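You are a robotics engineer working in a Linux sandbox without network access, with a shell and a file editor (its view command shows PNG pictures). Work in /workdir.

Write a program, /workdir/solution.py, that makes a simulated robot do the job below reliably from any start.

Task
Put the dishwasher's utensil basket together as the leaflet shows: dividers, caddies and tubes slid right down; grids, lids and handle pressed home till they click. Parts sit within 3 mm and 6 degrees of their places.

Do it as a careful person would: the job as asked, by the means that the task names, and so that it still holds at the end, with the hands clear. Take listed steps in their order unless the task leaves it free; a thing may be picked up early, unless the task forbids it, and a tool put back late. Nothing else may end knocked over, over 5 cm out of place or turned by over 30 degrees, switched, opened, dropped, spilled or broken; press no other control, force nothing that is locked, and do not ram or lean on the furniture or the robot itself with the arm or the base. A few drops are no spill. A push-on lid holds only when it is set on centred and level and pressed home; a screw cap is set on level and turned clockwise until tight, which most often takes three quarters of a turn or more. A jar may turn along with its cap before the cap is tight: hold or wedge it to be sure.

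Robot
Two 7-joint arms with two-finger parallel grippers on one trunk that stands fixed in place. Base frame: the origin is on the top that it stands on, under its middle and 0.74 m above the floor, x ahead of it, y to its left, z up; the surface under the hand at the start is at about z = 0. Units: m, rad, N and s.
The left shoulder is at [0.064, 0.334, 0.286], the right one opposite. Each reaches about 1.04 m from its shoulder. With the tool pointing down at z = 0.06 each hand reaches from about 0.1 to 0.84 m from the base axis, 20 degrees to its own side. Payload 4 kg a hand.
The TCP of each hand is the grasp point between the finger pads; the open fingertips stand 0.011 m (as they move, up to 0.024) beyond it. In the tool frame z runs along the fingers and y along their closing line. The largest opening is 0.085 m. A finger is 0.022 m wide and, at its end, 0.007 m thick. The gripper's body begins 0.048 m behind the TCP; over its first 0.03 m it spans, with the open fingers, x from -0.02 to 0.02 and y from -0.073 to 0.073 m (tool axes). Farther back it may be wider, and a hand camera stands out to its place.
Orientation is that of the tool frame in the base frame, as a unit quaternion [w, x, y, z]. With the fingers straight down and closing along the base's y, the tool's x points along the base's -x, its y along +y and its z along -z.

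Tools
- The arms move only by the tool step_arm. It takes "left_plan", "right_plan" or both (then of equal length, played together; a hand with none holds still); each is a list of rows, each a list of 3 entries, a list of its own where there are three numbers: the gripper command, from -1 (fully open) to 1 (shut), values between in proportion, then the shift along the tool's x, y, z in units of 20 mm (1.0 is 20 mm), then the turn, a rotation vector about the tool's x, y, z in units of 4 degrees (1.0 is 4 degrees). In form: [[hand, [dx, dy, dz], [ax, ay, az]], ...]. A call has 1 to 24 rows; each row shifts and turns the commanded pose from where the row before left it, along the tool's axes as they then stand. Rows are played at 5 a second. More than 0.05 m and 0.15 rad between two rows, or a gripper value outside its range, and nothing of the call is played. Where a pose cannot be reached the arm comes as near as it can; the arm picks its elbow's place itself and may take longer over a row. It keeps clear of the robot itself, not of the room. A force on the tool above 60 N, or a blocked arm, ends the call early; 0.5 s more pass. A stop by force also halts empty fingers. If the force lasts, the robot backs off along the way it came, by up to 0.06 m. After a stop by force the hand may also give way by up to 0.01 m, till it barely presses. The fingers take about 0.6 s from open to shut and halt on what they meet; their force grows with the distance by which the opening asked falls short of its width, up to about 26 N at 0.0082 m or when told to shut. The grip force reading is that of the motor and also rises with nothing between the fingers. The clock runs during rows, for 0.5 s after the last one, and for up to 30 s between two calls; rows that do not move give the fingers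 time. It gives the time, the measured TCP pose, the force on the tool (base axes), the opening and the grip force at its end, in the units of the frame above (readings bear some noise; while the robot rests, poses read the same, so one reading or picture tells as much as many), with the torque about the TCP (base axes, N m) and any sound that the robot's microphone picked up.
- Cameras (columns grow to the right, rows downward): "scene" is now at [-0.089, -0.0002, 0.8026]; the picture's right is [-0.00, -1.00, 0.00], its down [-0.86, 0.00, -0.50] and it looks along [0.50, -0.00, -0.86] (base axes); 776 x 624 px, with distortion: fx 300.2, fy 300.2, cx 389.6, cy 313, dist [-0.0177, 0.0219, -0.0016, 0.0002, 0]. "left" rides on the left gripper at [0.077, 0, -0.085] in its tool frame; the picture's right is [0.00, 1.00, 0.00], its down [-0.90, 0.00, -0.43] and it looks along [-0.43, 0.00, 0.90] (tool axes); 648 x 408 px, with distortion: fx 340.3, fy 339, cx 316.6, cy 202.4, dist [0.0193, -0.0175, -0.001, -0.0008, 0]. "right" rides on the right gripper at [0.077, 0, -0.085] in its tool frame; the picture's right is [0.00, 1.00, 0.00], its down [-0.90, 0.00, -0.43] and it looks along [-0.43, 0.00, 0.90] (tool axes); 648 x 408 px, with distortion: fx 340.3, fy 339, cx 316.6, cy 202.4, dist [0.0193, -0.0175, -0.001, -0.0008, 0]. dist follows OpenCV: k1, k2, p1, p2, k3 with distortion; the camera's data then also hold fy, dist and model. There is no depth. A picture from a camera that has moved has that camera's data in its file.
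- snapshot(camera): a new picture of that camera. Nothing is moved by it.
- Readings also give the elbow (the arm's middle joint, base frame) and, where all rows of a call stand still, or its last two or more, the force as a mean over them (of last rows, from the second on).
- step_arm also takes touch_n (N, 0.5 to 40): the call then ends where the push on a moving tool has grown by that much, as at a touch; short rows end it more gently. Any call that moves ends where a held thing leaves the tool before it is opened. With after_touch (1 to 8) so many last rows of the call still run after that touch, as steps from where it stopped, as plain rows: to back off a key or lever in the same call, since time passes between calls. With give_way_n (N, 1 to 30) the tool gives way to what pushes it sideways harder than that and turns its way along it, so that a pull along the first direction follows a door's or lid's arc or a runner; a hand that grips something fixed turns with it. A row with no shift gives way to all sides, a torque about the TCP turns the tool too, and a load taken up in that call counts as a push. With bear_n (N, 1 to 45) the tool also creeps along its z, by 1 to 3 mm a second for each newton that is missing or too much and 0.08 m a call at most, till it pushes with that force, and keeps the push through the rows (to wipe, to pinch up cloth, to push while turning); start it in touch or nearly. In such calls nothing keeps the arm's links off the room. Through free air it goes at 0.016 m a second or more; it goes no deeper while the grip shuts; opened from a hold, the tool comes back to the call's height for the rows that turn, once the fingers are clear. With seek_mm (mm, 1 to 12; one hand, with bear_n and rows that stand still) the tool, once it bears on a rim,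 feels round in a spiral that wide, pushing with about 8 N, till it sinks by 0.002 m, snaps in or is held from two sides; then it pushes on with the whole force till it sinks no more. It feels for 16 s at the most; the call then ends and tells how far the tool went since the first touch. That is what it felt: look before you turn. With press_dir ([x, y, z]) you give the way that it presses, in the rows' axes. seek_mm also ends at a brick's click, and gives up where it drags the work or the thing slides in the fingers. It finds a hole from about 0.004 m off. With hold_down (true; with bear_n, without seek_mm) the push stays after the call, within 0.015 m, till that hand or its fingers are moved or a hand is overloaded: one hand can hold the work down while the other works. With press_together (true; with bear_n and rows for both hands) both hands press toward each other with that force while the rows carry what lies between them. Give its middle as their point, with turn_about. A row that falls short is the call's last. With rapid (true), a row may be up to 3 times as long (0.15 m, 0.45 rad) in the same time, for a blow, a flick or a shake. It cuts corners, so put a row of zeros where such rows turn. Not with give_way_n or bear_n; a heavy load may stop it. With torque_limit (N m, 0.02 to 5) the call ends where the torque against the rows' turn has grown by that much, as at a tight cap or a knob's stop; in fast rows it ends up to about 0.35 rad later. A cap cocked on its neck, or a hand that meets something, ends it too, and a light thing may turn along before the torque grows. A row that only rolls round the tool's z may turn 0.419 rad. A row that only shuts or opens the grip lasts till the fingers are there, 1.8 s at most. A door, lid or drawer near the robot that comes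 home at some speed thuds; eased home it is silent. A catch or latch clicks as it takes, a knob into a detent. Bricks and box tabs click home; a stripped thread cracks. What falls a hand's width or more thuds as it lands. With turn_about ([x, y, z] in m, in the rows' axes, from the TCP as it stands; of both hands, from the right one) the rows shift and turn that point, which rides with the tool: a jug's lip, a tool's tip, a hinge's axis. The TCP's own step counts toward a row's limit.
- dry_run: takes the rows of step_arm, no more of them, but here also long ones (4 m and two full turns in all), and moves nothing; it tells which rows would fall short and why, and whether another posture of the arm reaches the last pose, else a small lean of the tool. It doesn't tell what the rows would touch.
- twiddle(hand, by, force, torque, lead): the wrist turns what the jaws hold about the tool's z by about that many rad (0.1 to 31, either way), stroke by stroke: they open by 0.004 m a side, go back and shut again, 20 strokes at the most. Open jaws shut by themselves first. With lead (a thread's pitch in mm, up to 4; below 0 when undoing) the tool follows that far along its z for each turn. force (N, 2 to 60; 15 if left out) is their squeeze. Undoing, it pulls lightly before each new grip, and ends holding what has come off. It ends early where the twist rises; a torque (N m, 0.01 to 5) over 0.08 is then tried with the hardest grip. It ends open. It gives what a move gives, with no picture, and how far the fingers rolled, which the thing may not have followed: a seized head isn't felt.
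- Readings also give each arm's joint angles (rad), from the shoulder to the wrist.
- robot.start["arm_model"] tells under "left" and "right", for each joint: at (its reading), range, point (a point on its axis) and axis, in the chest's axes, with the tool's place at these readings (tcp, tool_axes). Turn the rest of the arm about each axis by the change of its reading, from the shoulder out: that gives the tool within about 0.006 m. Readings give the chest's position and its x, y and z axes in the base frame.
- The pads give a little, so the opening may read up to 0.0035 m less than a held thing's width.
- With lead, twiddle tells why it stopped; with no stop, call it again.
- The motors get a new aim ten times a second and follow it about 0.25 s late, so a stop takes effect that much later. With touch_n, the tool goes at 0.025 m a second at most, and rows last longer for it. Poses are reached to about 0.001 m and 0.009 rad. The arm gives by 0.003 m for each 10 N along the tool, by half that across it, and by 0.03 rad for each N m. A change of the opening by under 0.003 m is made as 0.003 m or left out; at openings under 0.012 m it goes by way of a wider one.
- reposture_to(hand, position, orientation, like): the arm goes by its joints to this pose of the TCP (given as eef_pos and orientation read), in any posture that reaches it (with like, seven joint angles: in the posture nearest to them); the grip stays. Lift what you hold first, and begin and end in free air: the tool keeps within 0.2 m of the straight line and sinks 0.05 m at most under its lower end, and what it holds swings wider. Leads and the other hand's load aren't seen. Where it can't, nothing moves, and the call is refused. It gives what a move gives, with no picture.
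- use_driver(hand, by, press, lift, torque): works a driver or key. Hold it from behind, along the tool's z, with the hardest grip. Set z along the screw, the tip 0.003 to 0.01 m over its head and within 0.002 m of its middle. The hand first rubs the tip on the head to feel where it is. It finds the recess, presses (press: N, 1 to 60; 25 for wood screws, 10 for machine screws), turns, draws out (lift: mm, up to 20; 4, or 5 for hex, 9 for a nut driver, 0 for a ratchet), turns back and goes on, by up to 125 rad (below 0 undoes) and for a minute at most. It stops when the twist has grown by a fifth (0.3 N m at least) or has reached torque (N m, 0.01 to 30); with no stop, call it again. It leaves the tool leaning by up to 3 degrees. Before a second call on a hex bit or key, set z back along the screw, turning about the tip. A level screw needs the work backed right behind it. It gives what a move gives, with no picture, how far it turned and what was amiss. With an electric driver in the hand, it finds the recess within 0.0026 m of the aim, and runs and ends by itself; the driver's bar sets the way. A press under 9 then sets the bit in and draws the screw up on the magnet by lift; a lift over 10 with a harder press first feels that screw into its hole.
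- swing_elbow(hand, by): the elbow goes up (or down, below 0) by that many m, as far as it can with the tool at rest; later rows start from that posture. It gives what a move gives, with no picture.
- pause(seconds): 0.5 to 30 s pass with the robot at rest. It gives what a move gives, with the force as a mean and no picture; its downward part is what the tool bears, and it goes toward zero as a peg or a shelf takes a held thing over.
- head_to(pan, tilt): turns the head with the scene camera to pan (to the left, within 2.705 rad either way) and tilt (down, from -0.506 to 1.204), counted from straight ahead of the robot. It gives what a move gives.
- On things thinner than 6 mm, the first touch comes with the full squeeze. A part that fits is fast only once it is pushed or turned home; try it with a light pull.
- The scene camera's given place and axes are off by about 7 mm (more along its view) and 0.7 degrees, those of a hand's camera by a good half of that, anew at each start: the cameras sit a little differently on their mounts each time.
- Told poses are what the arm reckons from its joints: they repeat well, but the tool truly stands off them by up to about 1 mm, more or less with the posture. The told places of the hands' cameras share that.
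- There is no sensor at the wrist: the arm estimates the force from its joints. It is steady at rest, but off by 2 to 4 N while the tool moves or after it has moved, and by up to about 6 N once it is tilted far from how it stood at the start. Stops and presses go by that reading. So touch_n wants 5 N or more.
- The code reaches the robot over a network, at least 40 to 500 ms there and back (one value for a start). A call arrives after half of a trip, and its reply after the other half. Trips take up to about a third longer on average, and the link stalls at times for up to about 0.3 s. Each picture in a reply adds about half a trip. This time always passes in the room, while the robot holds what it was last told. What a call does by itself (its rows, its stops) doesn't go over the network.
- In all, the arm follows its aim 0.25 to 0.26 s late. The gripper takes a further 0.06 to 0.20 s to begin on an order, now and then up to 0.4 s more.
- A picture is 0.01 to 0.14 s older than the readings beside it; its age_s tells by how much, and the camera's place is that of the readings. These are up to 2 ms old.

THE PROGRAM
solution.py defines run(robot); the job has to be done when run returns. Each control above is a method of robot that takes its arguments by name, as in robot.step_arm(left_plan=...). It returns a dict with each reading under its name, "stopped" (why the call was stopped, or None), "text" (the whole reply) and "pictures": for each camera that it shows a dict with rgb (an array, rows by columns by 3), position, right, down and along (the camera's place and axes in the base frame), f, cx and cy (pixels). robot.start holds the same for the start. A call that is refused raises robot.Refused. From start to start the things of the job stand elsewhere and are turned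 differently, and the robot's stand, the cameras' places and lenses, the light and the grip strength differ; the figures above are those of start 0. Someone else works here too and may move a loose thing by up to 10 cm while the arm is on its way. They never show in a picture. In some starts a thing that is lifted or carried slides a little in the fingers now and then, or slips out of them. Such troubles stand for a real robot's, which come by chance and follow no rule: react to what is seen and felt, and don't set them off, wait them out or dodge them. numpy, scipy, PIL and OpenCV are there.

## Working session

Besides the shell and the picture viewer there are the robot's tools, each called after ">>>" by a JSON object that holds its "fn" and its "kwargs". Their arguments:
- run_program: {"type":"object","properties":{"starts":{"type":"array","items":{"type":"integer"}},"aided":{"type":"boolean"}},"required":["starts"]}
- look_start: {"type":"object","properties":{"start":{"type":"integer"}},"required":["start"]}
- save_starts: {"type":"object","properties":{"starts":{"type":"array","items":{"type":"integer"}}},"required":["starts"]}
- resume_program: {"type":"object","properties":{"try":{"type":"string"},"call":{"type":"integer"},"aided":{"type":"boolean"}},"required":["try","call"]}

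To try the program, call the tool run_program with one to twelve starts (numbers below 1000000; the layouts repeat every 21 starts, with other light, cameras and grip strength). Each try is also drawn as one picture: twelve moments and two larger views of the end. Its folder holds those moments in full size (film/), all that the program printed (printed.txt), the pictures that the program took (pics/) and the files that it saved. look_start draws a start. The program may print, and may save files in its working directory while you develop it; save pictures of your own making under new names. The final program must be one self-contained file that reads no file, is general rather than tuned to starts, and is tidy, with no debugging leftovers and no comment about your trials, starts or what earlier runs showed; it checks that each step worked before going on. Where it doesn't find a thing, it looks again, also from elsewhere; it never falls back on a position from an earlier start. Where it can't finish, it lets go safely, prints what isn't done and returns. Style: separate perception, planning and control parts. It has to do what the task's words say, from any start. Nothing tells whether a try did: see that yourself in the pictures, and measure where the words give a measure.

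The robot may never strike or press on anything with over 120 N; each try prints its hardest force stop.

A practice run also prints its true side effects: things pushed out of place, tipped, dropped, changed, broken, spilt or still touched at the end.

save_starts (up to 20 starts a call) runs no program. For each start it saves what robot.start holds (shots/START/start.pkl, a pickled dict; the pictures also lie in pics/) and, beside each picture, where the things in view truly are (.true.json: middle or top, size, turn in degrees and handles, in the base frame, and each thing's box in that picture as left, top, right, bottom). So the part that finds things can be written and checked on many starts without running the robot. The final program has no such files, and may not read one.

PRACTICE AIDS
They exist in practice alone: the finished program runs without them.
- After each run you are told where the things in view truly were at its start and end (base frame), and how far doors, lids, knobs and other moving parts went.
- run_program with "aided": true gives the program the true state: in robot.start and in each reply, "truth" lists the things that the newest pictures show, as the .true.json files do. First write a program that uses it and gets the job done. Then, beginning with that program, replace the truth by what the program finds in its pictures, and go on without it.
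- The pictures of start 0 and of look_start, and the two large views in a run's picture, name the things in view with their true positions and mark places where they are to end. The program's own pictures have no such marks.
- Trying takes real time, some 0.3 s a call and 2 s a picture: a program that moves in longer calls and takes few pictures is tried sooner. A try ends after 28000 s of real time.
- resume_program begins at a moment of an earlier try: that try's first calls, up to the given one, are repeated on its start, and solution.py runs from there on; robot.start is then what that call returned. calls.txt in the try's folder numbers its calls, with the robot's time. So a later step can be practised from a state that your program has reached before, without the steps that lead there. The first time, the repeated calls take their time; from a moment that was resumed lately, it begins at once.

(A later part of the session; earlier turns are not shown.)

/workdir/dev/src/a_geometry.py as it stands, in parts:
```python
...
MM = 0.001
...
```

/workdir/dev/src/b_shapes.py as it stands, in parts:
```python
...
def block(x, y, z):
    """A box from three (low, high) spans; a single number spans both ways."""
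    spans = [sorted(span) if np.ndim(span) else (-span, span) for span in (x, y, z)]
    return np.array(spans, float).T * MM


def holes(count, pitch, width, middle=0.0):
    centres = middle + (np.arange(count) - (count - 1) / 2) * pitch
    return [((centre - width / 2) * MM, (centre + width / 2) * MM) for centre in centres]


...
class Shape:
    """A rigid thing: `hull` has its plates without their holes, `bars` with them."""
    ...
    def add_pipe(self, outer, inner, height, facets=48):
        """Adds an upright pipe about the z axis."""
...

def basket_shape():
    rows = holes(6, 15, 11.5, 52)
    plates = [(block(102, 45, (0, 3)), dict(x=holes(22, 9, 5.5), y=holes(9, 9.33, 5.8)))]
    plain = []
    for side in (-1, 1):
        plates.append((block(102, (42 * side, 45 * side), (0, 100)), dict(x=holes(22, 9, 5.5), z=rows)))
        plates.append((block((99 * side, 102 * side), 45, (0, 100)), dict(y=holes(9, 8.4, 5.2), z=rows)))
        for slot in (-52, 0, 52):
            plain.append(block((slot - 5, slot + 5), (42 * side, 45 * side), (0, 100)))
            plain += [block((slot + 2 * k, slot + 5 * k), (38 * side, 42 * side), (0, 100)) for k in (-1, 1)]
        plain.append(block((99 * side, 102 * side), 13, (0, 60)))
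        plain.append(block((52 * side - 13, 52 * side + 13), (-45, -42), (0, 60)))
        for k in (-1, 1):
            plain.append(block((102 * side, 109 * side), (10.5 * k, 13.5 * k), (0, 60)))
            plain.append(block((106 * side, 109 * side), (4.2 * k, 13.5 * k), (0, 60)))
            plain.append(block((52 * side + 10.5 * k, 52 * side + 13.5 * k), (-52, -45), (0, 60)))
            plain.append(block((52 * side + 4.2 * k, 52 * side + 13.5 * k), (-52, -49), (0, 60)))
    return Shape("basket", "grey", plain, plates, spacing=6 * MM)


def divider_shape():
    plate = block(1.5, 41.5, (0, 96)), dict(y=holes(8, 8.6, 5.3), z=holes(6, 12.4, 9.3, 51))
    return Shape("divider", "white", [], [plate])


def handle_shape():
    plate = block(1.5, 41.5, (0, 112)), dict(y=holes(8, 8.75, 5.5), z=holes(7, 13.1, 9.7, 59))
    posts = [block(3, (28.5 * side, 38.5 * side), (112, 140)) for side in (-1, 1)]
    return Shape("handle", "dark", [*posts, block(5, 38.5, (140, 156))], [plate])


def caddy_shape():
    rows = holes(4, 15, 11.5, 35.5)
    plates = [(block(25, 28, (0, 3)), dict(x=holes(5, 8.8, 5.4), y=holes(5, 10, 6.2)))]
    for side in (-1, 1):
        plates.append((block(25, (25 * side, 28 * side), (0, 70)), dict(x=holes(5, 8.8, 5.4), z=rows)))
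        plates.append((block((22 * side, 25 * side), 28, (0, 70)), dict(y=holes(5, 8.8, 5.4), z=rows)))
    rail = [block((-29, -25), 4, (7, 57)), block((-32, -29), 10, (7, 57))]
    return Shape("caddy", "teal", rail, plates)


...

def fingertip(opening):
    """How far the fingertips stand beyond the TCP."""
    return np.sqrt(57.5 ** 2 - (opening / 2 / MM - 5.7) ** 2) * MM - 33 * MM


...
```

```bash
cd /workdir; cat solution.py | sed -n 85,200p; cat dev/dv.py dev/cal1.py dev/dims.py dev/mont.py dev/crop.py; cat view/t1.txt | head -150; ls view
```

```text
        d=dict(pic); d['name']=name; d['cam']=h; d['truth']=r.get('truth')
        for k in ('eef_pos','orientation','opening','joint angles'):
            if h!='scene': d[k]=s.last[h+'_'+k]
        s.shots.append(d)
        return r
    def save(s): pickle.dump(s.shots,open('shots.pkl','wb'))
def run(robot):
    b=Bot(robot)
    try: explore(b)
    finally: b.save()
def grip(b,h,g):
    b.grip[h]=g
    b.last=b.r.step_arm(**{h+'_plan':[[g,[0,0,0],[0,0,0]]]*3})
    print('grip',h,g,b.last[h+'_opening'],b.last[h+'_gripper_force'],b.last['time_s'])
def present(b,h,o,c,z,yaw,g,name,hy,below,pyaws):
    R=Rz(D(yaw))@DOWN
    b.posture(h,[c[0],c[1],0.3],R)
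    b.goto(h,[c[0],c[1],z+0.06],R,grip=g); b.snap(h,name+'_pre')
    b.goto(h,[c[0],c[1],z],R,step=0.02); b.snap(h,name+'_at')
    grip(b,h,1); b.snap(h,name+'_shut')
    b.goto(h,[c[0],c[1],0.3],R); b.snap(h,name+'_held')
    for k,y in enumerate(pyaws):
        P=[0.43,hy,0.31+below]
        if k==0: b.posture(h,P,Rz(D(y))@DOWN)
        else: b.goto(h,P,Rz(D(y))@DOWN)
        b.snap(o,name+'_obs')
    b.posture(h,[c[0],c[1],0.3],R)
    b.goto(h,[c[0],c[1],z+0.03],R); b.goto(h,[c[0],c[1],z+0.0005],R,step=0.01,touch_n=8)
    grip(b,h,g); b.goto(h,[c[0],c[1],0.3],R)
def explore(b):
    b.posture('left',[0.36,0.5,0.3],Rz(D(60))@DOWN)
    b.posture('right',[0.4,-0.05,0.25],Rz(D(-17))@DOWN)
    C=np.array([0.424,0.058,0.0]); ez=np.array([0,0,1.])
    H='right'
    for yaw,t in ((-17,0),(-17,20),(-107,0),(-197,0),(-197,20),(-287,0)):
        b.look(H,C+ez*0.08,0.2,yaw,t,'basket',zmin=0.14)
    b.posture('right',[0.4,-0.25,0.3],Rz(D(-90))@DOWN)
    b.posture('left',[0.43,0.035,0.35],Rz(D(270))@Ry(-D(80))@DOWN); b.snap('scene'); 
    present(b,H,'left',[0.37,-0.202],0.039,-90,0.3,'spoon',-0.04,0.02,(-90,-135,-180))
    present(b,H,'left',[0.245,-0.202],0.05,-90,0.3,'fork',-0.04,0.02,(-90,-180)) if 0 else None
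    present(b,H,'left',[0.36,-0.28],0.039,-90,0.3,'lid',-0.04,0.02,(-90,-135,-180))
    present(b,H,'left',[0.4525,-0.24],0.082,-180,0.0,'tube',-0.05,0.04,(-90,-180,-270))
    b.posture('left',[0.4,0.35,0.32],Rz(D(90))@DOWN)
    b.posture('right',[0.43,-0.05,0.35],Rz(D(90))@Ry(-D(70))@DOWN); b.snap('scene'); 
    present(b,'left',H,[0.401,0.327],0.104,171,0.3,'divider',0.06,0.06,(180,135))
    present(b,'left',H,[0.388,0.252],0.165,171,0.3,'handle',0.07,0.1,(180,135))
    present(b,'left',H,[0.2735,0.4225],0.075,84,-1,'caddy',0.06,0.05,(90,180,270))
import sys,pickle,time; sys.path.insert(0,'/workdir/dev/src')
from c_vision import *
from PIL import Image
from meas import sheet, rect
np.set_printoptions(suppress=True,linewidth=160,precision=2)
def quatR(q): return Rotation.from_quat([q[1],q[2],q[3],q[0]]).as_matrix()
def tool(s): return frame(s['eef_pos'],quatR(s['orientation']))
def blinds0(s): return [(tool(s),finger_boxes(s['opening']))]
def draw(view,bodies,others=(),sc=3,crop=True,main_only=False,reach=2):
    im=cv2.resize(view.rgb,None,fx=sc,fy=sc,interpolation=cv2.INTER_CUBIC); allp=[]
    for b in bodies:
        e=Edges(view,b,[*others,*bodies],main_only,most=3000); o=e.match(reach); allp.append(e.pixels)
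        for p,n,d in zip(e.pixels,e.across,o):
            t=n[::-1]*(1,-1)*0.8
            col=(0,0,255) if np.isnan(d) else (0,255,0) if abs(d)<0.6 else (255,0,0)
            cv2.line(im,tuple(np.round(((p-t+.5)*sc-.5)*16).astype(int)),tuple(np.round(((p+t+.5)*sc-.5)*16).astype(int)),col,1,cv2.LINE_AA,4)
    allp=np.concatenate(allp) if allp else []
    if crop and len(allp):
        lo=np.maximum((allp.min(0)-12)*sc,0).astype(int); hi=((allp.max(0)+12)*sc).astype(int); im=im[lo[1]:hi[1],lo[0]:hi[0]]
    return np.ascontiguousarray(im[::-1,::-1])
def tw(a,b): 
    t=twist_between(a,b); return np.r_[t[:3]/MM,t[3:]/DEG]
from dv import *
B0=shift(0.424,0.058,0)@turn(z=-107*DEG)@shift(0,0.0035,0)
print(len(BASKET.points),BASKET.main.sum(),len(BASKET.bars),len(BASKET.hull))
out={}
for run,ids,hand in (('004',list(range(0,11))+[12,13,15,16],'left'),('005',range(6),'right')):
    sh=pickle.load(open(f'/workdir/runs/{run}_start0/shots.pkl','rb'))
    views=[View(sh[i],blinds=blinds0(sh[i])) for i in ids]
    b=Body(BASKET,B0); t0=time.time()
    sh3=lattice_of(1.5*MM,7.5*MM,7.5*MM,7.5*MM); tot=0
    for v in views:
        tot=tot+search([v],b,[B0],-sh3@v.pose[:3,:3].T,1.5*MM)[0]
    best=sh3[tot.argmax()]; print(best/MM,tot.max()/len(views),time.time()-t0)
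    for v in views: v.pose=v.pose@frame(best)
    M=fit(views,{b:Play(B0,[.003,.003,.0005,.0005,.0005,.02])},view_spread=[[.0004]*3+[.001]*3]*len(views),mount_spread=[.003]*3+[.01]*3,reaches=(3,3,2,1.5,1.5))
    M=frame(best)@M
    print(tw(np.eye(4),M),tw(B0,b.pose),time.time()-t0)
    for v in views: print(tw(v.told@M,v.pose),agreement([v],b))
    out[hand]=(M,b.pose,dict(zip(ids,[v.pose for v in views])))
    if hand=='left': sheet([draw(views[9],[b],sc=3)],1,'../view/a.png')
pickle.dump(out,open('cal1.pkl','wb'))
from dv import *
import ast, b_shapes, itertools
C=pickle.load(open('cal1.pkl','rb'))
S={4:pickle.load(open('/workdir/runs/004_start0/shots.pkl','rb')),5:pickle.load(open('/workdir/runs/005_start0/shots.pkl','rb'))}
def V(r,i): s=S[r][i]; return View(s,C[s['cam']][0],blinds0(s))
def derivs(expr,fn):
    """d(bars)/d(each literal value) for the builder"""
    src=open('src/b_shapes.py').read(); tree=ast.parse(src)
    f=[n for n in tree.body if isinstance(n,ast.FunctionDef) and n.name==fn][0]
    asg=[n for n in tree.body if isinstance(n,ast.Assign) and n.targets[0].id==expr][0]
    mod=ast.Module([f,asg],[])
    skip=set()
    for n in ast.walk(mod):
        if isinstance(n,ast.Call) and getattr(n.func,'id','')=='holes': skip.add(id(n.args[0]))
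        if isinstance(n,ast.keyword) and n.arg=='spacing': skip|={id(m) for m in ast.walk(n)}
    lits={}
    for n in ast.walk(mod):
        if isinstance(n,ast.Constant) and isinstance(n.value,(int,float)) and n.value not in (0,1) and id(n) not in skip: lits.setdefault(n.value,[]).append(n)
    class Mock:
        def __init__(s,name,c,plain,plates=(),spacing=0): s.bars=np.array([*plain,*(bar for p,pt in plates for bar in perforated(p,**pt))])
        def add_pipe(s,*a): return s
    def ev():
        g=dict(vars(b_shapes)); g['Shape']=Mock; exec(compile(mod,'x','exec'),g); return g[expr].bars
    b0=ev(); out={}
    for v,ns in lits.items():
        for n in ns: n.value=v+0.01
        out[v]=(ev()-b0)/0.01
        for n in ns: n.value=v
    return b0,out
def refine(expr,fn,items):
    shape=getattr(b_shapes,expr); b0,dv=derivs(expr,fn); keys=sorted(dv)
    G=np.zeros((len(shape.points),3,len(keys)))
    for i,(p,ns) in enumerate(zip(shape.points,shape.normals)):
        ins=np.all((p>=b0[:,0]-2e-6)&(p<=b0[:,1]+2e-6),1)
        for n in ns:
            if np.abs(n).max()<0.999: continue
            a=np.abs(n).argmax(); sd=int(n[a]>0)
            c=np.flatnonzero(ins&(np.abs(b0[:,sd,a]-p[a])<2e-6))
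            if len(c): G[i,a]=[dv[k][c[0],sd,a] for k in keys]
    rows=[];rhs=[];nk=len(keys)
    for j,(v,b) in enumerate(items):
        e=Edges(v,b,most=4000); o=e.match(2.5); g=~np.isnan(o)
        pull=np.einsum('ni,nij->nj',e.across,e.slopes)
        R=np.zeros((len(e),nk+6*len(items))); R[:,:nk]=np.einsum('nj,njk->nk',pull@b.pose[:3,:3],G[e.index]); R[:,nk+6*j:nk+6*j+6]=twist_rows(b.pose,e.places,pull)*MM
        rows.append(R[g]);rhs.append(o[g])
    A=np.concatenate(rows);y=np.concatenate(rhs);x=np.zeros(A.shape[1])
    pri=np.r_[[400 if k in FIX.get(expr,()) else 1 for k in keys],[1e-3]*(6*len(items))]
    for it in range(10):
        w=1/(1+((y-A@x)/0.7)**2); H=A.T@(A*w[:,None])+np.diag(pri*np.r_[[1]*nk,[1]*(6*len(items))])*np.where(pri>100,1000,1); x=np.linalg.solve(H,A.T@(y*w))
    sd=np.sqrt(np.diag(np.linalg.inv(H)))*0.5
    print(expr,'  '.join(f'{k}->{k+d:.2f}({s:.2f})' for k,d,s in zip(keys,x,sd) if s<0.4))
FIX={'BASKET':(102,),'DIVIDER':(41.5,),'HANDLE':(41.5,),'CADDY':(28,70),'SPOON_GRID':(45,7),'FORK_GRID':(45,7),'LID':(28,7),'TUBE':()}
def locate(v,shape,pose,span=9,yaws=(0,),pitch=(0,),F=None):
    b=Body(shape,pose); F=pose if F is None else F
    poses=[F@turn(y=p*DEG)@inverse(F)@pose@turn(z=y*DEG) for y in yaws for p in pitch]
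    sh=lattice_of(1.5*MM,span*MM,span*MM,4.5*MM); sc=search([v],b,poses,sh,1.5*MM,main_only=False)
    i,j=np.unravel_index(sc.argmax(),sc.shape); b.pose=frame(sh[j])@poses[i]
    fit([v],{b:Play(b.pose,[.003]*3+[.03]*3)},reaches=(3,2,2,1.5))
    return v,b
def truthpose(r,i,name,near,off):
    t=min((t for t in S[r][i]['truth'] if t['name']==name),key=lambda t:np.linalg.norm(np.array(t['centre'][:len(near)])-near))
    return shift(t['centre'][0],t['centre'][1],t['centre'][2]-t['size'][2]/2)@turn(z=t['yaw']*DEG)@shift(off*MM)
if __name__=='__main__':
    items=[]
    for r,h in ((4,'left'),(5,'right')):
        for i,P in C[h][2].items():
            v=V(r,i); v.pose=P; b=Body(BASKET,C[h][1]); fit([v],{b:Play(b.pose,[.001]*3+[.003]*3)}); 
            if agreement([v],b)[0]>0.55: items.append((v,b))
    refine('BASKET','basket_shape',items)
    ims=[]
    hi=(0.43,0,0.3)
    for expr,fn,name,off,L in (
      ('DIVIDER','divider_shape','basket divider',0,[(5,33,hi),(5,34,hi),(4,27,(.41,.34)),(4,31,(.41,.34))]),
      ('HANDLE','handle_shape','basket handle',0,[(5,39,hi),(5,40,hi),(4,27,(.41,.34)),(4,29,(.41,.34)),(4,30,(.41,.34))]),
      ('CADDY','caddy_shape','side caddy',3.5,[(5,45,hi),(5,46,hi),(5,47,hi),(5,44,(.27,.42)),(4,18,(.29,.28)),(4,20,(.29,.28)),(4,22,(.27,.43)),(4,29,(.29,.28))]),
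      ('TUBE','tube_shape','chopstick tube',3.5,[(4,i,(.456,-.24)) for i in range(36,41)]+[(5,22,(.456,-.24))]),
      ('SPOON_GRID','cover_shape','spoon grid',0,[(5,i,hi) for i in (11,12,13)]+[(5,i,(.37,-.2)) for i in (7,8,10)]+[(4,48,(.245,-.28))]),
      ('FORK_GRID','cover_shape','fork grid',0,[(4,i,(.245,-.2)) for i in (47,48,49)]),
      ('LID','cover_shape','caddy lid',0,[(4,i,(.36,-.28)) for i in (41,42,43)]+[(5,i,hi) for i in (18,19,20)]+[(5,17,(.36,-.28))])):
        items=[]
        for r,i,near in L:
            try: p=truthpose(r,i,name,near,off)
            except ValueError: continue
            items.append(locate(V(r,i),getattr(b_shapes,expr),p,3,yaws=(-1,0,1)))
        print([round(agreement([v],b)[0],2) for v,b in items])
        refine(expr,fn,[(v,b) for v,b in items if agreement([v],b)[0]>0.4])
        ims+=[draw(v,[b],sc=2) for v,b in items[:3 if expr in('CADDY','TUBE') else 2]]
    sheet(ims,6,'../view/a.png')
import sys,pickle,numpy as np
from PIL import Image
# mont.py run idxs scale cols out
sh=pickle.load(open(sys.argv[1]+'/shots.pkl','rb'))
idx=eval(sys.argv[2]); sc=float(sys.argv[3]); cols=int(sys.argv[4])
ims=[Image.fromarray(sh[i]['rgb']) for i in idx]
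ims=[im.rotate(180) if sh[i]['cam']!='scene' else im for im,i in zip(ims,idx)]
ims=[im.resize((int(im.width*sc),int(im.height*sc)),Image.BICUBIC) for im in ims]
w=max(i.width for i in ims);h=max(i.height for i in ims)
W=Image.new('RGB',(w*cols,h*((len(ims)+cols-1)//cols)))
for i,im in enumerate(ims): W.paste(im,((i%cols)*w,(i//cols)*h))
W.save(sys.argv[5])
import sys,pickle,numpy as np
from PIL import Image
# crop.py run "[(idx,cx,cy),..]" (coords in the 180-rotated picture) w h scale cols out
sh=pickle.load(open(sys.argv[1]+'/shots.pkl','rb'))
L=eval(sys.argv[2]); w,h=int(sys.argv[3]),int(sys.argv[4]); sc=float(sys.argv[5]); cols=int(sys.argv[6])
ims=[Image.fromarray(sh[i]['rgb']).rotate(180).crop((x-w//2,y-h//2,x+w//2,y+h//2)).resize((int(w*sc),int(h*sc)),Image.BICUBIC) for i,x,y in L]
w,h=ims[0].size
W=Image.new('RGB',(w*cols,h*((len(ims)+cols-1)//cols)))
for i,im in enumerate(ims): W.paste(im,((i%cols)*w,(i//cols)*h))
W.save(sys.argv[7])
--- 0
   basket divider [0.413, 0.401, 0.052] [0.003, 0.083, 0.096] -99.0 0 [0.004, 0.1]
   basket divider [0.401, 0.327, 0.052] [0.003, 0.083, 0.096] -99.0 0 [0.004, 0.1]
   basket handle [0.388, 0.252, 0.082] [0.01, 0.083, 0.156] -99.0 1 [0.004, 0.16]
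   caddy lid [0.36, -0.28, 0.017] [0.05, 0.056, 0.026] -90.0 0 [0.004, 0.03]
   caddy lid [0.36, -0.358, 0.017] [0.05, 0.056, 0.026] -90.0 0 [0.004, 0.03]
   chopstick tube [0.456, -0.24, 0.044] [0.031, 0.024, 0.08] -180.0 0 [0.004, 0.084]
   chopstick tube [0.456, -0.32, 0.044] [0.031, 0.024, 0.08] -180.0 0 [0.004, 0.084]
   fork grid [0.245, -0.202, 0.017] [0.047, 0.09, 0.026] -90.0 0 [0.004, 0.03]
   fork grid [0.245, -0.358, 0.017] [0.047, 0.09, 0.026] -90.0 0 [0.004, 0.03]
   grid tray [0.34, -0.28, 0.006] [0.24, 0.32, 0.012] -90.0 0 [0.0, 0.012]
   side caddy [0.273, 0.426, 0.039] [0.057, 0.056, 0.07] -96.0 0 [0.004, 0.074]
   side caddy [0.285, 0.279, 0.039] [0.057, 0.056, 0.07] 145.0 0 [0.004, 0.074]
   spoon grid [0.245, -0.28, 0.017] [0.047, 0.09, 0.026] -90.0 0 [0.004, 0.03]
   spoon grid [0.37, -0.202, 0.017] [0.047, 0.09, 0.026] -90.0 0 [0.004, 0.03]
   utensil basket [0.424, 0.058, 0.05] [0.218, 0.097, 0.1] -107.0 0 [0.0, 0.1]
   utensil basket leaflet [0.64, 0.035, 0.133] [0.42, 0.193, 0.265] -90.0 0 [0.0, 0.265]
--- 1
   basket divider [0.4, 0.475, 0.052] [0.003, 0.083, 0.096] -90.0 0 [0.004, 0.1]
   basket divider [0.4, 0.4, 0.052] [0.003, 0.083, 0.096] -90.0 0 [0.004, 0.1]
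   basket handle [0.4, 0.324, 0.082] [0.01, 0.083, 0.156] -90.0 1 [0.004, 0.16]
   caddy lid [0.36, -0.23, 0.017] [0.05, 0.056, 0.026] -90.0 0 [0.004, 0.03]
   caddy lid [0.36, -0.308, 0.017] [0.05, 0.056, 0.026] -90.0 0 [0.004, 0.03]
   chopstick tube [0.456, -0.19, 0.044] [0.031, 0.024, 0.08] -180.0 0 [0.004, 0.084]
   chopstick tube [0.456, -0.27, 0.044] [0.031, 0.024, 0.08] -180.0 0 [0.004, 0.084]
   fork grid [0.245, -0.152, 0.017] [0.047, 0.09, 0.026] -90.0 0 [0.004, 0.03]
   fork grid [0.245, -0.308, 0.017] [0.047, 0.09, 0.026] -90.0 0 [0.004, 0.03]
   grid tray [0.34, -0.23, 0.006] [0.24, 0.32, 0.012] -90.0 0 [0.0, 0.012]
   side caddy [0.277, 0.484, 0.039] [0.057, 0.056, 0.07] -168.0 0 [0.004, 0.074]
   side caddy [0.246, 0.329, 0.039] [0.057, 0.056, 0.07] 176.0 0 [0.004, 0.074]
   spoon grid [0.148, -0.248, 0.013] [0.047, 0.09, 0.026] 175.0 0 [0.0, 0.026]
   spoon grid [0.37, -0.152, 0.017] [0.047, 0.09, 0.026] -90.0 0 [0.004, 0.03]
   utensil basket [0.448, 0.058, 0.05] [0.218, 0.097, 0.1] -92.0 0 [0.0, 0.1]
   utensil basket leaflet [0.626, 0.105, 0.133] [0.42, 0.193, 0.265] -87.0 0 [0.0, 0.265]
--- 2
   basket divider [0.424, 0.438, 0.052] [0.003, 0.083, 0.096] -91.0 0 [0.004, 0.1]
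   basket divider [0.423, 0.363, 0.052] [0.003, 0.083, 0.096] -91.0 0 [0.004, 0.1]
   basket handle [0.422, 0.287, 0.082] [0.01, 0.083, 0.156] -91.0 1 [0.004, 0.16]
   caddy lid [0.36, -0.23, 0.017] [0.05, 0.056, 0.026] -90.0 0 [0.004, 0.03]
   caddy lid [0.36, -0.308, 0.017] [0.05, 0.056, 0.026] -90.0 0 [0.004, 0.03]
   chopstick tube [0.456, -0.19, 0.044] [0.031, 0.024, 0.08] -180.0 0 [0.004, 0.084]
   chopstick tube [0.456, -0.27, 0.044] [0.031, 0.024, 0.08] -180.0 0 [0.004, 0.084]
   fork grid [0.186, -0.162, 0.017] [0.047, 0.09, 0.026] 79.0 0 [0.004, 0.03]
   fork grid [0.245, -0.308, 0.017] [0.047, 0.09, 0.026] -90.0 0 [0.004, 0.03]
   grid tray [0.34, -0.23, 0.006] [0.24, 0.32, 0.012] -90.0 0 [0.0, 0.012]
   side caddy [0.274, 0.31, 0.039] [0.057, 0.056, 0.07] -1.0 0 [0.004, 0.074]
   spoon grid [0.245, -0.23, 0.017] [0.047, 0.09, 0.026] -90.0 0 [0.004, 0.03]
   spoon grid [0.37, -0.152, 0.017] [0.047, 0.09, 0.026] -90.0 0 [0.004, 0.03]
   utensil basket [0.416, 0.052, 0.05] [0.218, 0.097, 0.1] 66.0 0 [0.0, 0.1]
   utensil basket leaflet [0.64, 0.085, 0.133] [0.42, 0.193, 0.265] -90.0 0 [0.0, 0.265]
--- 3
   basket divider [0.388, 0.52, 0.052] [0.003, 0.083, 0.096] -89.0 0 [0.004, 0.1]
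   basket divider [0.389, 0.445, 0.052] [0.003, 0.083, 0.096] -89.0 0 [0.004, 0.1]
   basket handle [0.391, 0.369, 0.082] [0.01, 0.083, 0.156] -89.0 1 [0.004, 0.16]
   caddy lid [0.36, -0.18, 0.017] [0.05, 0.056, 0.026] -90.0 0 [0.004, 0.03]
   caddy lid [0.36, -0.258, 0.017] [0.05, 0.056, 0.026] -90.0 0 [0.004, 0.03]
   chopstick tube [0.456, -0.14, 0.044] [0.031, 0.024, 0.08] -180.0 0 [0.004, 0.084]
   chopstick tube [0.456, -0.22, 0.044] [0.031, 0.024, 0.08] -180.0 0 [0.004, 0.084]
   fork grid [0.245, -0.102, 0.017] [0.047, 0.09, 0.026] -90.0 0 [0.004, 0.03]
   fork grid [0.245, -0.258, 0.017] [0.047, 0.09, 0.026] -90.0 0 [0.004, 0.03]
   grid tray [0.34, -0.18, 0.006] [0.24, 0.32, 0.012] -90.0 0 [0.0, 0.012]
   side caddy [0.224, 0.37, 0.039] [0.057, 0.056, 0.07] 143.0 0 [0.004, 0.074]
   spoon grid [0.245, -0.18, 0.017] [0.047, 0.09, 0.026] -90.0 0 [0.004, 0.03]
   spoon grid [0.37, -0.102, 0.017] [0.047, 0.09, 0.026] -90.0 0 [0.004, 0.03]
   utensil basket [0.427, 0.164, 0.05] [0.218, 0.097, 0.1] -79.0 0 [0.0, 0.1]
   utensil basket leaflet [0.637, 0.152, 0.133] [0.42, 0.193, 0.265] -92.0 0 [0.0, 0.265]
--- 4
   basket divider [0.402, 0.513, 0.052] [0.003, 0.083, 0.096] -86.0 0 [0.004, 0.1]
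   basket divider [0.407, 0.438, 0.052] [0.003, 0.083, 0.096] -86.0 0 [0.004, 0.1]
   basket handle [0.413, 0.362, 0.082] [0.01, 0.083, 0.156] -86.0 1 [0.004, 0.16]
   caddy lid [0.36, -0.18, 0.017] [0.05, 0.056, 0.026] -90.0 0 [0.004, 0.03]
   caddy lid [0.36, -0.258, 0.017] [0.05, 0.056, 0.026] -90.0 0 [0.004, 0.03]
   chopstick tube [0.456, -0.14, 0.044] [0.031, 0.024, 0.08] -180.0 0 [0.004, 0.084]
   chopstick tube [0.456, -0.22, 0.044] [0.031, 0.024, 0.08] -180.0 0 [0.004, 0.084]
   fork grid [0.177, -0.102, 0.017] [0.047, 0.09, 0.026] -74.0 5 [0.0, 0.034]
   fork grid [0.245, -0.258, 0.017] [0.047, 0.09, 0.026] -90.0 0 [0.004, 0.03]
   grid tray [0.34, -0.18, 0.006] [0.24, 0.32, 0.012] -90.0 0 [0.0, 0.012]
   side caddy [0.29, 0.507, 0.039] [0.057, 0.056, 0.07] 127.0 0 [0.004, 0.074]
   side caddy [0.325, 0.359, 0.039] [0.057, 0.056, 0.07] -80.0 0 [0.004, 0.074]
   spoon grid [0.245, -0.18, 0.017] [0.047, 0.09, 0.026] -90.0 0 [0.004, 0.03]
   spoon grid [0.37, -0.102, 0.017] [0.047, 0.09, 0.026] -90.0 0 [0.004, 0.03]
   utensil basket [0.428, 0.142, 0.05] [0.218, 0.097, 0.1] -89.0 0 [0.0, 0.1]
   utensil basket leaflet [0.64, 0.239, 0.133] [0.42, 0.193, 0.265] -90.0 0 [0.0, 0.265]
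--- 5
   basket divider [0.398, 0.47, 0.052] [0.003, 0.083, 0.096] -93.0 0 [0.004, 0.1]
   basket divider [0.394, 0.395, 0.052] [0.003, 0.083, 0.096] -93.0 0 [0.004, 0.1]
   basket handle [0.389, 0.319, 0.082] [0.01, 0.083, 0.156] -93.0 1 [0.004, 0.16]
   caddy lid [0.36, -0.23, 0.017] [0.05, 0.056, 0.026] -90.0 0 [0.004, 0.03]
   caddy lid [0.36, -0.308, 0.017] [0.05, 0.056, 0.026] -90.0 0 [0.004, 0.03]
   chopstick tube [0.456, -0.19, 0.044] [0.031, 0.024, 0.08] -180.0 0 [0.004, 0.084]
   chopstick tube [0.456, -0.27, 0.044] [0.031, 0.024, 0.08] -180.0 0 [0.004, 0.084]
   fork grid [0.143, -0.153, 0.013] [0.047, 0.09, 0.026] 164.0 0 [0.0, 0.026]
   fork grid [0.245, -0.308, 0.017] [0.047, 0.09, 0.026] -90.0 0 [0.004, 0.03]
   grid tray [0.34, -0.23, 0.006] [0.24, 0.32, 0.012] -90.0 0 [0.0, 0.012]
   side caddy [0.256, 0.45, 0.039] [0.057, 0.056, 0.07] 50.0 0 [0.004, 0.074]
   side caddy [0.247, 0.364, 0.039] [0.057, 0.056, 0.07] -85.0 0 [0.004, 0.074]
   spoon grid [0.245, -0.23, 0.017] [0.047, 0.09, 0.026] -90.0 0 [0.004, 0.03]
   spoon grid [0.37, -0.152, 0.017] [0.047, 0.09, 0.026] -90.0 0 [0.004, 0.03]
   utensil basket [0.436, 0.136, 0.05] [0.218, 0.097, 0.1] -82.0 0 [0.0, 0.1]
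   utensil basket leaflet [0.612, 0.052, 0.133] [0.42, 0.193, 0.265] -90.0 0 [0.0, 0.265]
--- 6
   basket divider [0.417, 0.51, 0.052] [0.003, 0.083, 0.096] -95.0 0 [0.004, 0.1]
   basket divider [0.411, 0.436, 0.052] [0.003, 0.083, 0.096] -95.0 0 [0.004, 0.1]
   basket handle [0.405, 0.36, 0.082] [0.01, 0.083, 0.156] -95.0 1 [0.004, 0.16]
   caddy lid [0.36, -0.18, 0.017] [0.05, 0.056, 0.026] -90.0 0 [0.004, 0.03]
   caddy lid [0.36, -0.258, 0.017] [0.05, 0.056, 0.026] -90.0 0 [0.004, 0.03]
   chopstick tube [0.456, -0.14, 0.044] [0.031, 0.024, 0.08] -180.0 0 [0.004, 0.084]
   chopstick tube [0.456, -0.22, 0.044] [0.031, 0.024, 0.08] -180.0 0 [0.004, 0.084]
   fork grid [0.245, -0.102, 0.017] [0.047, 0.09, 0.026] -90.0 0 [0.004, 0.03]
   fork grid [0.245, -0.258, 0.017] [0.047, 0.09, 0.026] -90.0 0 [0.004, 0.03]
   grid tray [0.34, -0.18, 0.006] [0.24, 0.32, 0.012] -90.0 0 [0.0, 0.012]
   side caddy [0.268, 0.503, 0.039] [0.057, 0.056, 0.07] -5.0 0 [0.004, 0.074]
   side caddy [0.225, 0.387, 0.039] [0.057, 0.056, 0.07] 71.0 0 [0.004, 0.074]
   spoon grid [0.245, -0.18, 0.017] [0.047, 0.09, 0.026] -90.0 0 [0.004, 0.03]
   spoon grid [0.37, -0.102, 0.017] [0.047, 0.09, 0.026] -90.0 0 [0.004, 0.03]
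   utensil basket [0.457, 0.126, 0.05] [0.218, 0.097, 0.1] -88.0 0 [0.0, 0.1]
   utensil basket leaflet [0.64, 0.135, 0.133] [0.42, 0.193, 0.265] -90.0 0 [0.0, 0.265]
--- 7
   basket divider [0.407, 0.522, 0.052] [0.003, 0.083, 0.096] -95.0 0 [0.004, 0.1]
   basket divider [0.4, 0.447, 0.052] [0.003, 0.083, 0.096] -95.0 0 [0.004, 0.1]
   basket handle [0.393, 0.371, 0.082] [0.01, 0.083, 0.156] -95.0 1 [0.004, 0.16]
   caddy lid [0.341, -0.228, 0.017] [0.05, 0.056, 0.026] -98.0 0 [0.004, 0.03]
   caddy lid [0.33, -0.305, 0.017] [0.05, 0.056, 0.026] -98.0 0 [0.004, 0.03]
   chopstick tube [0.441, -0.202, 0.044] [0.031, 0.024, 0.08] 172.0 0 [0.004, 0.084]
   chopstick tube [0.43, -0.281, 0.044] [0.031, 0.024, 0.08] 172.0 0 [0.004, 0.084]
   fork grid [0.253, -0.158, 0.017] [0.047, 0.09, 0.026] 0.0 0 [0.004, 0.03]
   fork grid [0.216, -0.289, 0.017] [0.047, 0.09, 0.026] -98.0 0 [0.004, 0.03]
   grid tray [0.321, -0.225, 0.006] [0.24, 0.32, 0.012] -98.0 0 [0.0, 0.012]
   side caddy [0.23, 0.541, 0.039] [0.057, 0.056, 0.07] -154.0 0 [0.004, 0.074]
   side caddy [0.248, 0.378, 0.039] [0.057, 0.056, 0.07] 16.0 0 [0.004, 0.074]
   spoon grid [0.145, -0.208, 0.016] [0.047, 0.09, 0.026] -96.0 4 [0.0, 0.032]
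   spoon grid [0.362, -0.152, 0.017] [0.047, 0.09, 0.026] -98.0 0 [0.004, 0.03]
   utensil basket [0.445, 0.104, 0.05] [0.218, 0.097, 0.1] -91.0 0 [0.0, 0.1]
   utensil basket leaflet [0.631, 0.199, 0.133] [0.42, 0.193, 0.265] -93.0 0 [0.0, 0.265]
--- 8
   basket divider [0.384, 0.519, 0.052] [0.003, 0.083, 0.096] -89.0 0 [0.004, 0.1]
   basket divider [0.386, 0.444, 0.052] [0.003, 0.083, 0.096] -89.0 0 [0.004, 0.1]
   basket handle [0.388, 0.368, 0.082] [0.01, 0.083, 0.156] -89.0 1 [0.004, 0.16]
   caddy lid [0.36, -0.18, 0.017] [0.05, 0.056, 0.026] -90.0 0 [0.004, 0.03]
   caddy lid [0.36, -0.258, 0.017] [0.05, 0.056, 0.026] -90.0 0 [0.004, 0.03]
   chopstick tube [0.456, -0.14, 0.044] [0.031, 0.024, 0.08] -180.0 0 [0.004, 0.084]
   chopstick tube [0.456, -0.22, 0.044] [0.031, 0.024, 0.08] -180.0 0 [0.004, 0.084]
   fork grid [0.245, -0.102, 0.017] [0.047, 0.09, 0.026] -90.0 0 [0.004, 0.03]
   fork grid [0.245, -0.258, 0.017] [0.047, 0.09, 0.026] -90.0 0 [0.004, 0.03]
   grid tray [0.34, -0.18, 0.006] [0.24, 0.32, 0.012] -90.0 0 [0.0, 0.012]
   side caddy [0.236, 0.495, 0.039] [0.057, 0.056, 0.07] 1.0 0 [0.004, 0.074]
   side caddy [0.265, 0.413, 0.039] [0.057, 0.056, 0.07] -130.0 0 [0.004, 0.074]
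   spoon grid [0.245, -0.18, 0.017] [0.047, 0.09, 0.026] -90.0 0 [0.004, 0.03]
   spoon grid [0.37, -0.102, 0.017] [0.047, 0.09, 0.026] -90.0 0 [0.004, 0.03]
   utensil basket [0.451, 0.161, 0.05] [0.218, 0.097, 0.1] -92.0 0 [0.0, 0.1]
a.png
b.png
c.png
sc0.png
sc12.png
sc18.png
sc6.png
t1.txt
```

View /workdir/start0/pics/000_scene.png

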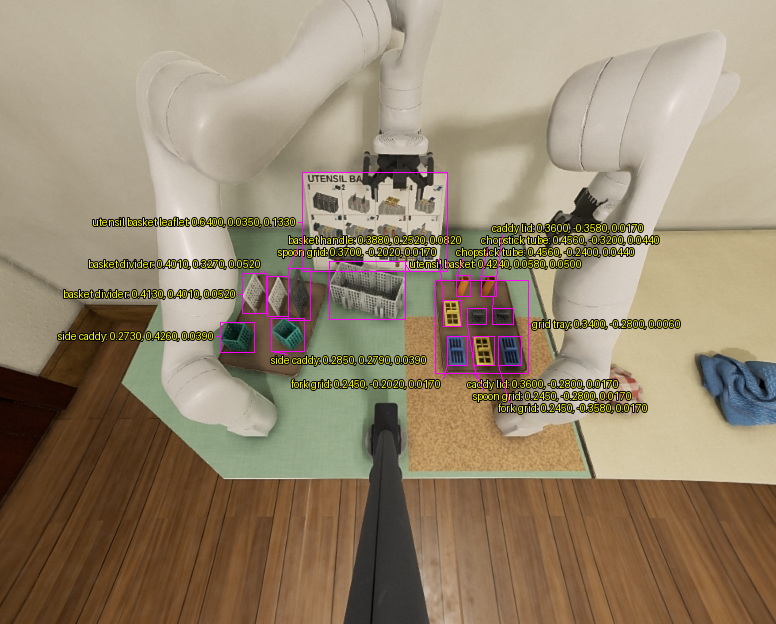

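```bash
cd /workdir/dev; python3 - <<'E'
import re
p='src/b_shapes.py'; s=open(p).read()
a=s.index('def basket_shape'); b=s.index('def fingertip')
new='''def basket_shape():
    rows = holes(6, 14.87, 12.15, 52)
    plates = [(block(102, 45, (0, 4)), dict(x=holes(22, 9.0, 5.8), y=holes(9, 9.28, 5.9)))]
    plain = []
    for side in (-1, 1):
        plates.append((block(102, (42 * side, 45 * side), (0, 100)), dict(x=holes(22, 9.0, 5.8), z=rows)))
        plates.append((block((99 * side, 102 * side), 45, (0, 100)), dict(y=holes(9, 8.57, 5.6), z=rows)))
        for slot in (-52.0001, 0, 52.0001):
            plain.append(block((slot - 5.35, slot + 5.35), (42 * side, 45 * side), (0, 100)))
            plain += [block((slot + 1.75 * k, slot + 5.35 * k), (38 * side, 42 * side), (0, 100)) for k in (-1, 1)]
        plain.append(block((99 * side, 102 * side), 13.9, (0, 60)))
        plain.append(block((52.0001 * side - 13.9, 52.0001 * side + 13.9), (-45, -42), (0, 60)))
        for k in (-1, 1):
            plain.append(block((102 * side, 109 * side), (10.8 * k, 13.9 * k), (0, 60)))
            plain.append(block((106.3 * side, 109 * side), (4.3 * k, 13.9 * k), (0, 60)))
            plain.append(block((52.0001 * side + 10.8 * k, 52.0001 * side + 13.9 * k), (-52.0002, -45), (0, 60)))
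            plain.append(block((52.0001 * side + 4.3 * k, 52.0001 * side + 13.9 * k), (-52.0002, -49.3), (0, 60)))
    return Shape("basket", "grey", plain, plates, spacing=6 * MM)


def divider_shape():
    plate = block(1.5, 41.5, (0, 96)), dict(y=holes(8, 8.66, 5.4), z=holes(6, 13, 10, 51))
    return Shape("divider", "white", [], [plate])


def handle_shape():
    plate = block(1.5, 41.5, (0, 112)), dict(y=holes(8, 8.77, 5.9), z=holes(7, 13.36, 10.7, 58.9))
    posts = [block(1.5, (28.3 * side, 38 * side), (112, 140)) for side in (-1, 1)]
    return Shape("handle", "dark", [*posts, block(4.7, 38, (140, 156))], [plate])


def caddy_shape():
    rows = holes(4, 14.8, 12, 37)
    plates = [(block(25, 28, (0, 4.01)), dict(x=holes(5, 8.57, 5.4), y=holes(5, 10.01, 6.2)))]
    for side in (-1, 1):
        plates.append((block(25, (25.01 * side, 28 * side), (0, 70)), dict(x=holes(5, 8.57, 5.4), z=rows)))
        plates.append((block((22 * side, 25 * side), 28, (0, 70)), dict(y=holes(5, 8.8, 5.41), z=rows)))
    rail = [block((-29, -25), 4, (6, 58)), block((-32, -29), 10, (6, 58))]
    return Shape("caddy", "teal", rail, plates)


def tube_shape():
    rail = [block((-16, -11), 4, (4.01, 58)), block((-19, -16), 10, (4.01, 58))]
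    return Shape("tube", "orange", rail).add_pipe(12 * MM, 9 * MM, 80 * MM)


def cover_shape(name, colour, half_x, half_y, pattern):
    """A grid or lid: a plate with a fin on top and two skirts below."""
    skirts = [block(half_x - 3.51, ((half_y - 6.5) * side, (half_y - 3.6) * side), (0, 7)) for side in (-1, 1)]
    plate = block(half_x, half_y, (7, 10)), pattern
    return Shape(name, colour, [*skirts, block(16.5, 3, (10, 25.5))], [plate], spacing=3 * MM)


BASKET = basket_shape()
DIVIDER = divider_shape()
HANDLE = handle_shape()
CADDY = caddy_shape()
TUBE = tube_shape()
SPOON_GRID = cover_shape("spoon grid", "yellow", 23.5, 45, dict(x=holes(2, 17.9, 14.7), y=holes(4, 19.8, 16.9)))
FORK_GRID = cover_shape("fork grid", "blue", 23.5, 45, dict(x=holes(4, 9, 5.65), y=holes(1, 0, 75.5)))
LID = cover_shape("caddy lid", "dark", 25, 28, dict(x=holes(6, 6.51, 3.15), y=holes(6, 7.52, 4.46)))


'''
open(p,'w').write(s[:a]+new+s[b:])
E
python3 cal1.py | head -3; python3 dims.py; python3 - <<'E'
import pickle
sh=pickle.load(open('/workdir/runs/003_start0/shots.pkl','rb'))
for i,s in enumerate(sh): print(i,s['name'],s['cam'],end=' | ')
E
```

```text
6376 1054 165 43
[ 3.  -1.5  4.5] 0.6462858707524309 0.6048233509063721
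[ 1.06 -2.39  4.02 -0.18  0.31  0.09] [-0.49 -0.37  0.07 -0.04  0.02 -0.24] 1.4876081943511963
BASKET 1.75->1.69(0.01)  4->1.82(0.04)  4.3->4.30(0.02)  5.35->5.37(0.01)  5.6->5.59(0.01)  5.8->5.59(0.01)  5.9->5.65(0.01)  8.57->8.57(0.00)  9.0->8.95(0.00)  9.28->9.23(0.00)  10.8->11.36(0.05)  12.15->12.27(0.02)  13.9->13.82(0.02)  14.87->14.86(0.01)  38->38.05(0.01)  42->41.99(0.01)  45->45.12(0.01)  49.3->49.56(0.05)  52->49.43(0.04)  52.0001->52.05(0.01)  52.0002->52.30(0.02)  60->57.57(0.06)  99->98.95(0.01)  100->97.56(0.04)  102->102.00(0.00)  106.3->107.05(0.09)  109->109.33(0.08)
[0.78, 0.61, 0.79, 0.83]
DIVIDER 1.5->1.77(0.03)  5.4->5.39(0.04)  8.66->8.67(0.01)  10->9.90(0.06)  13->12.85(0.02)  41.5->41.50(0.00)  51->50.87(0.08)  96->95.58(0.14)
[0.85, 0.8, 0.76, 0.6, 0.7]
HANDLE 1.5->1.41(0.02)  4.7->4.30(0.06)  5.9->5.95(0.03)  8.77->8.77(0.01)  10.7->10.80(0.05)  13.36->13.41(0.02)  28.3->28.37(0.04)  38->37.88(0.05)  41.5->41.50(0.00)  58.9->58.99(0.07)  112->112.44(0.11)  140->140.29(0.13)  156->156.04(0.13)
[0.78, 0.76, 0.71, 0.72, 0.78, 0.71, 0.75, 0.72]
CADDY 4->3.94(0.36)  4.01->4.38(0.23)  5.4->5.40(0.03)  5.41->5.35(0.03)  6->5.93(0.13)  6.2->6.32(0.08)  8.57->8.56(0.01)  8.8->8.57(0.01)  10->10.04(0.04)  10.01->9.76(0.03)  12->12.06(0.05)  14.8->14.77(0.02)  22->21.96(0.02)  25->25.08(0.02)  25.01->24.91(0.02)  28->28.00(0.00)  29->28.87(0.09)  32->32.33(0.05)  37->36.99(0.03)  58->59.02(0.15)  70->70.00(0.00)
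[0.89, 0.72, 0.75, 0.78, 0.85, 0.75]
TUBE 4->4.10(0.06)  4.01->5.07(0.26)  10->10.07(0.03)  11->11.35(0.07)  16->16.25(0.06)  19->19.41(0.05)  58->59.65(0.11)
[0.73, 0.61, 0.64, 0.74, 0.86, 0.83, 0.89]
SPOON_GRID 3->3.08(0.02)  3.51->3.66(0.10)  3.6->3.81(0.11)  6.5->6.48(0.09)  7->7.00(0.00)  10->10.04(0.03)  14.7->14.76(0.06)  16.5->16.28(0.07)  16.9->17.38(0.05)  17.9->17.90(0.06)  19.8->20.01(0.02)  23.5->23.54(0.05)  25.5->24.69(0.07)  45->45.00(0.00)
[0.92, 0.9, 0.79]
FORK_GRID 3->3.11(0.03)  3.51->3.54(0.17)  3.6->3.55(0.15)  5.65->5.65(0.03)  6.5->6.75(0.15)  7->7.00(0.00)  9->8.99(0.02)  10->9.88(0.04)  16.5->16.76(0.07)  23.5->23.66(0.03)  25.5->24.36(0.09)  45->45.00(0.00)  75.5->75.74(0.13)
[0.84, 0.89, 0.74, 0.63, 0.62, 0.67, 0.78]
LID 3->3.16(0.02)  3.15->3.14(0.04)  3.51->4.19(0.09)  3.6->3.36(0.09)  4.46->4.43(0.04)  6.5->6.17(0.08)  6.51->6.51(0.01)  7->7.00(0.00)  7.52->7.51(0.01)  10->9.89(0.03)  16.5->16.22(0.06)  25->25.07(0.03)  25.5->24.37(0.07)  28->28.00(0.00)
0 leaf left | 1 leaf left | 2 leaf left | 3 leaf left | 4 leaf left | 5 leaf left | 6 leaf left | 7 basket left | 8 basket left | 9 basket left | 
```

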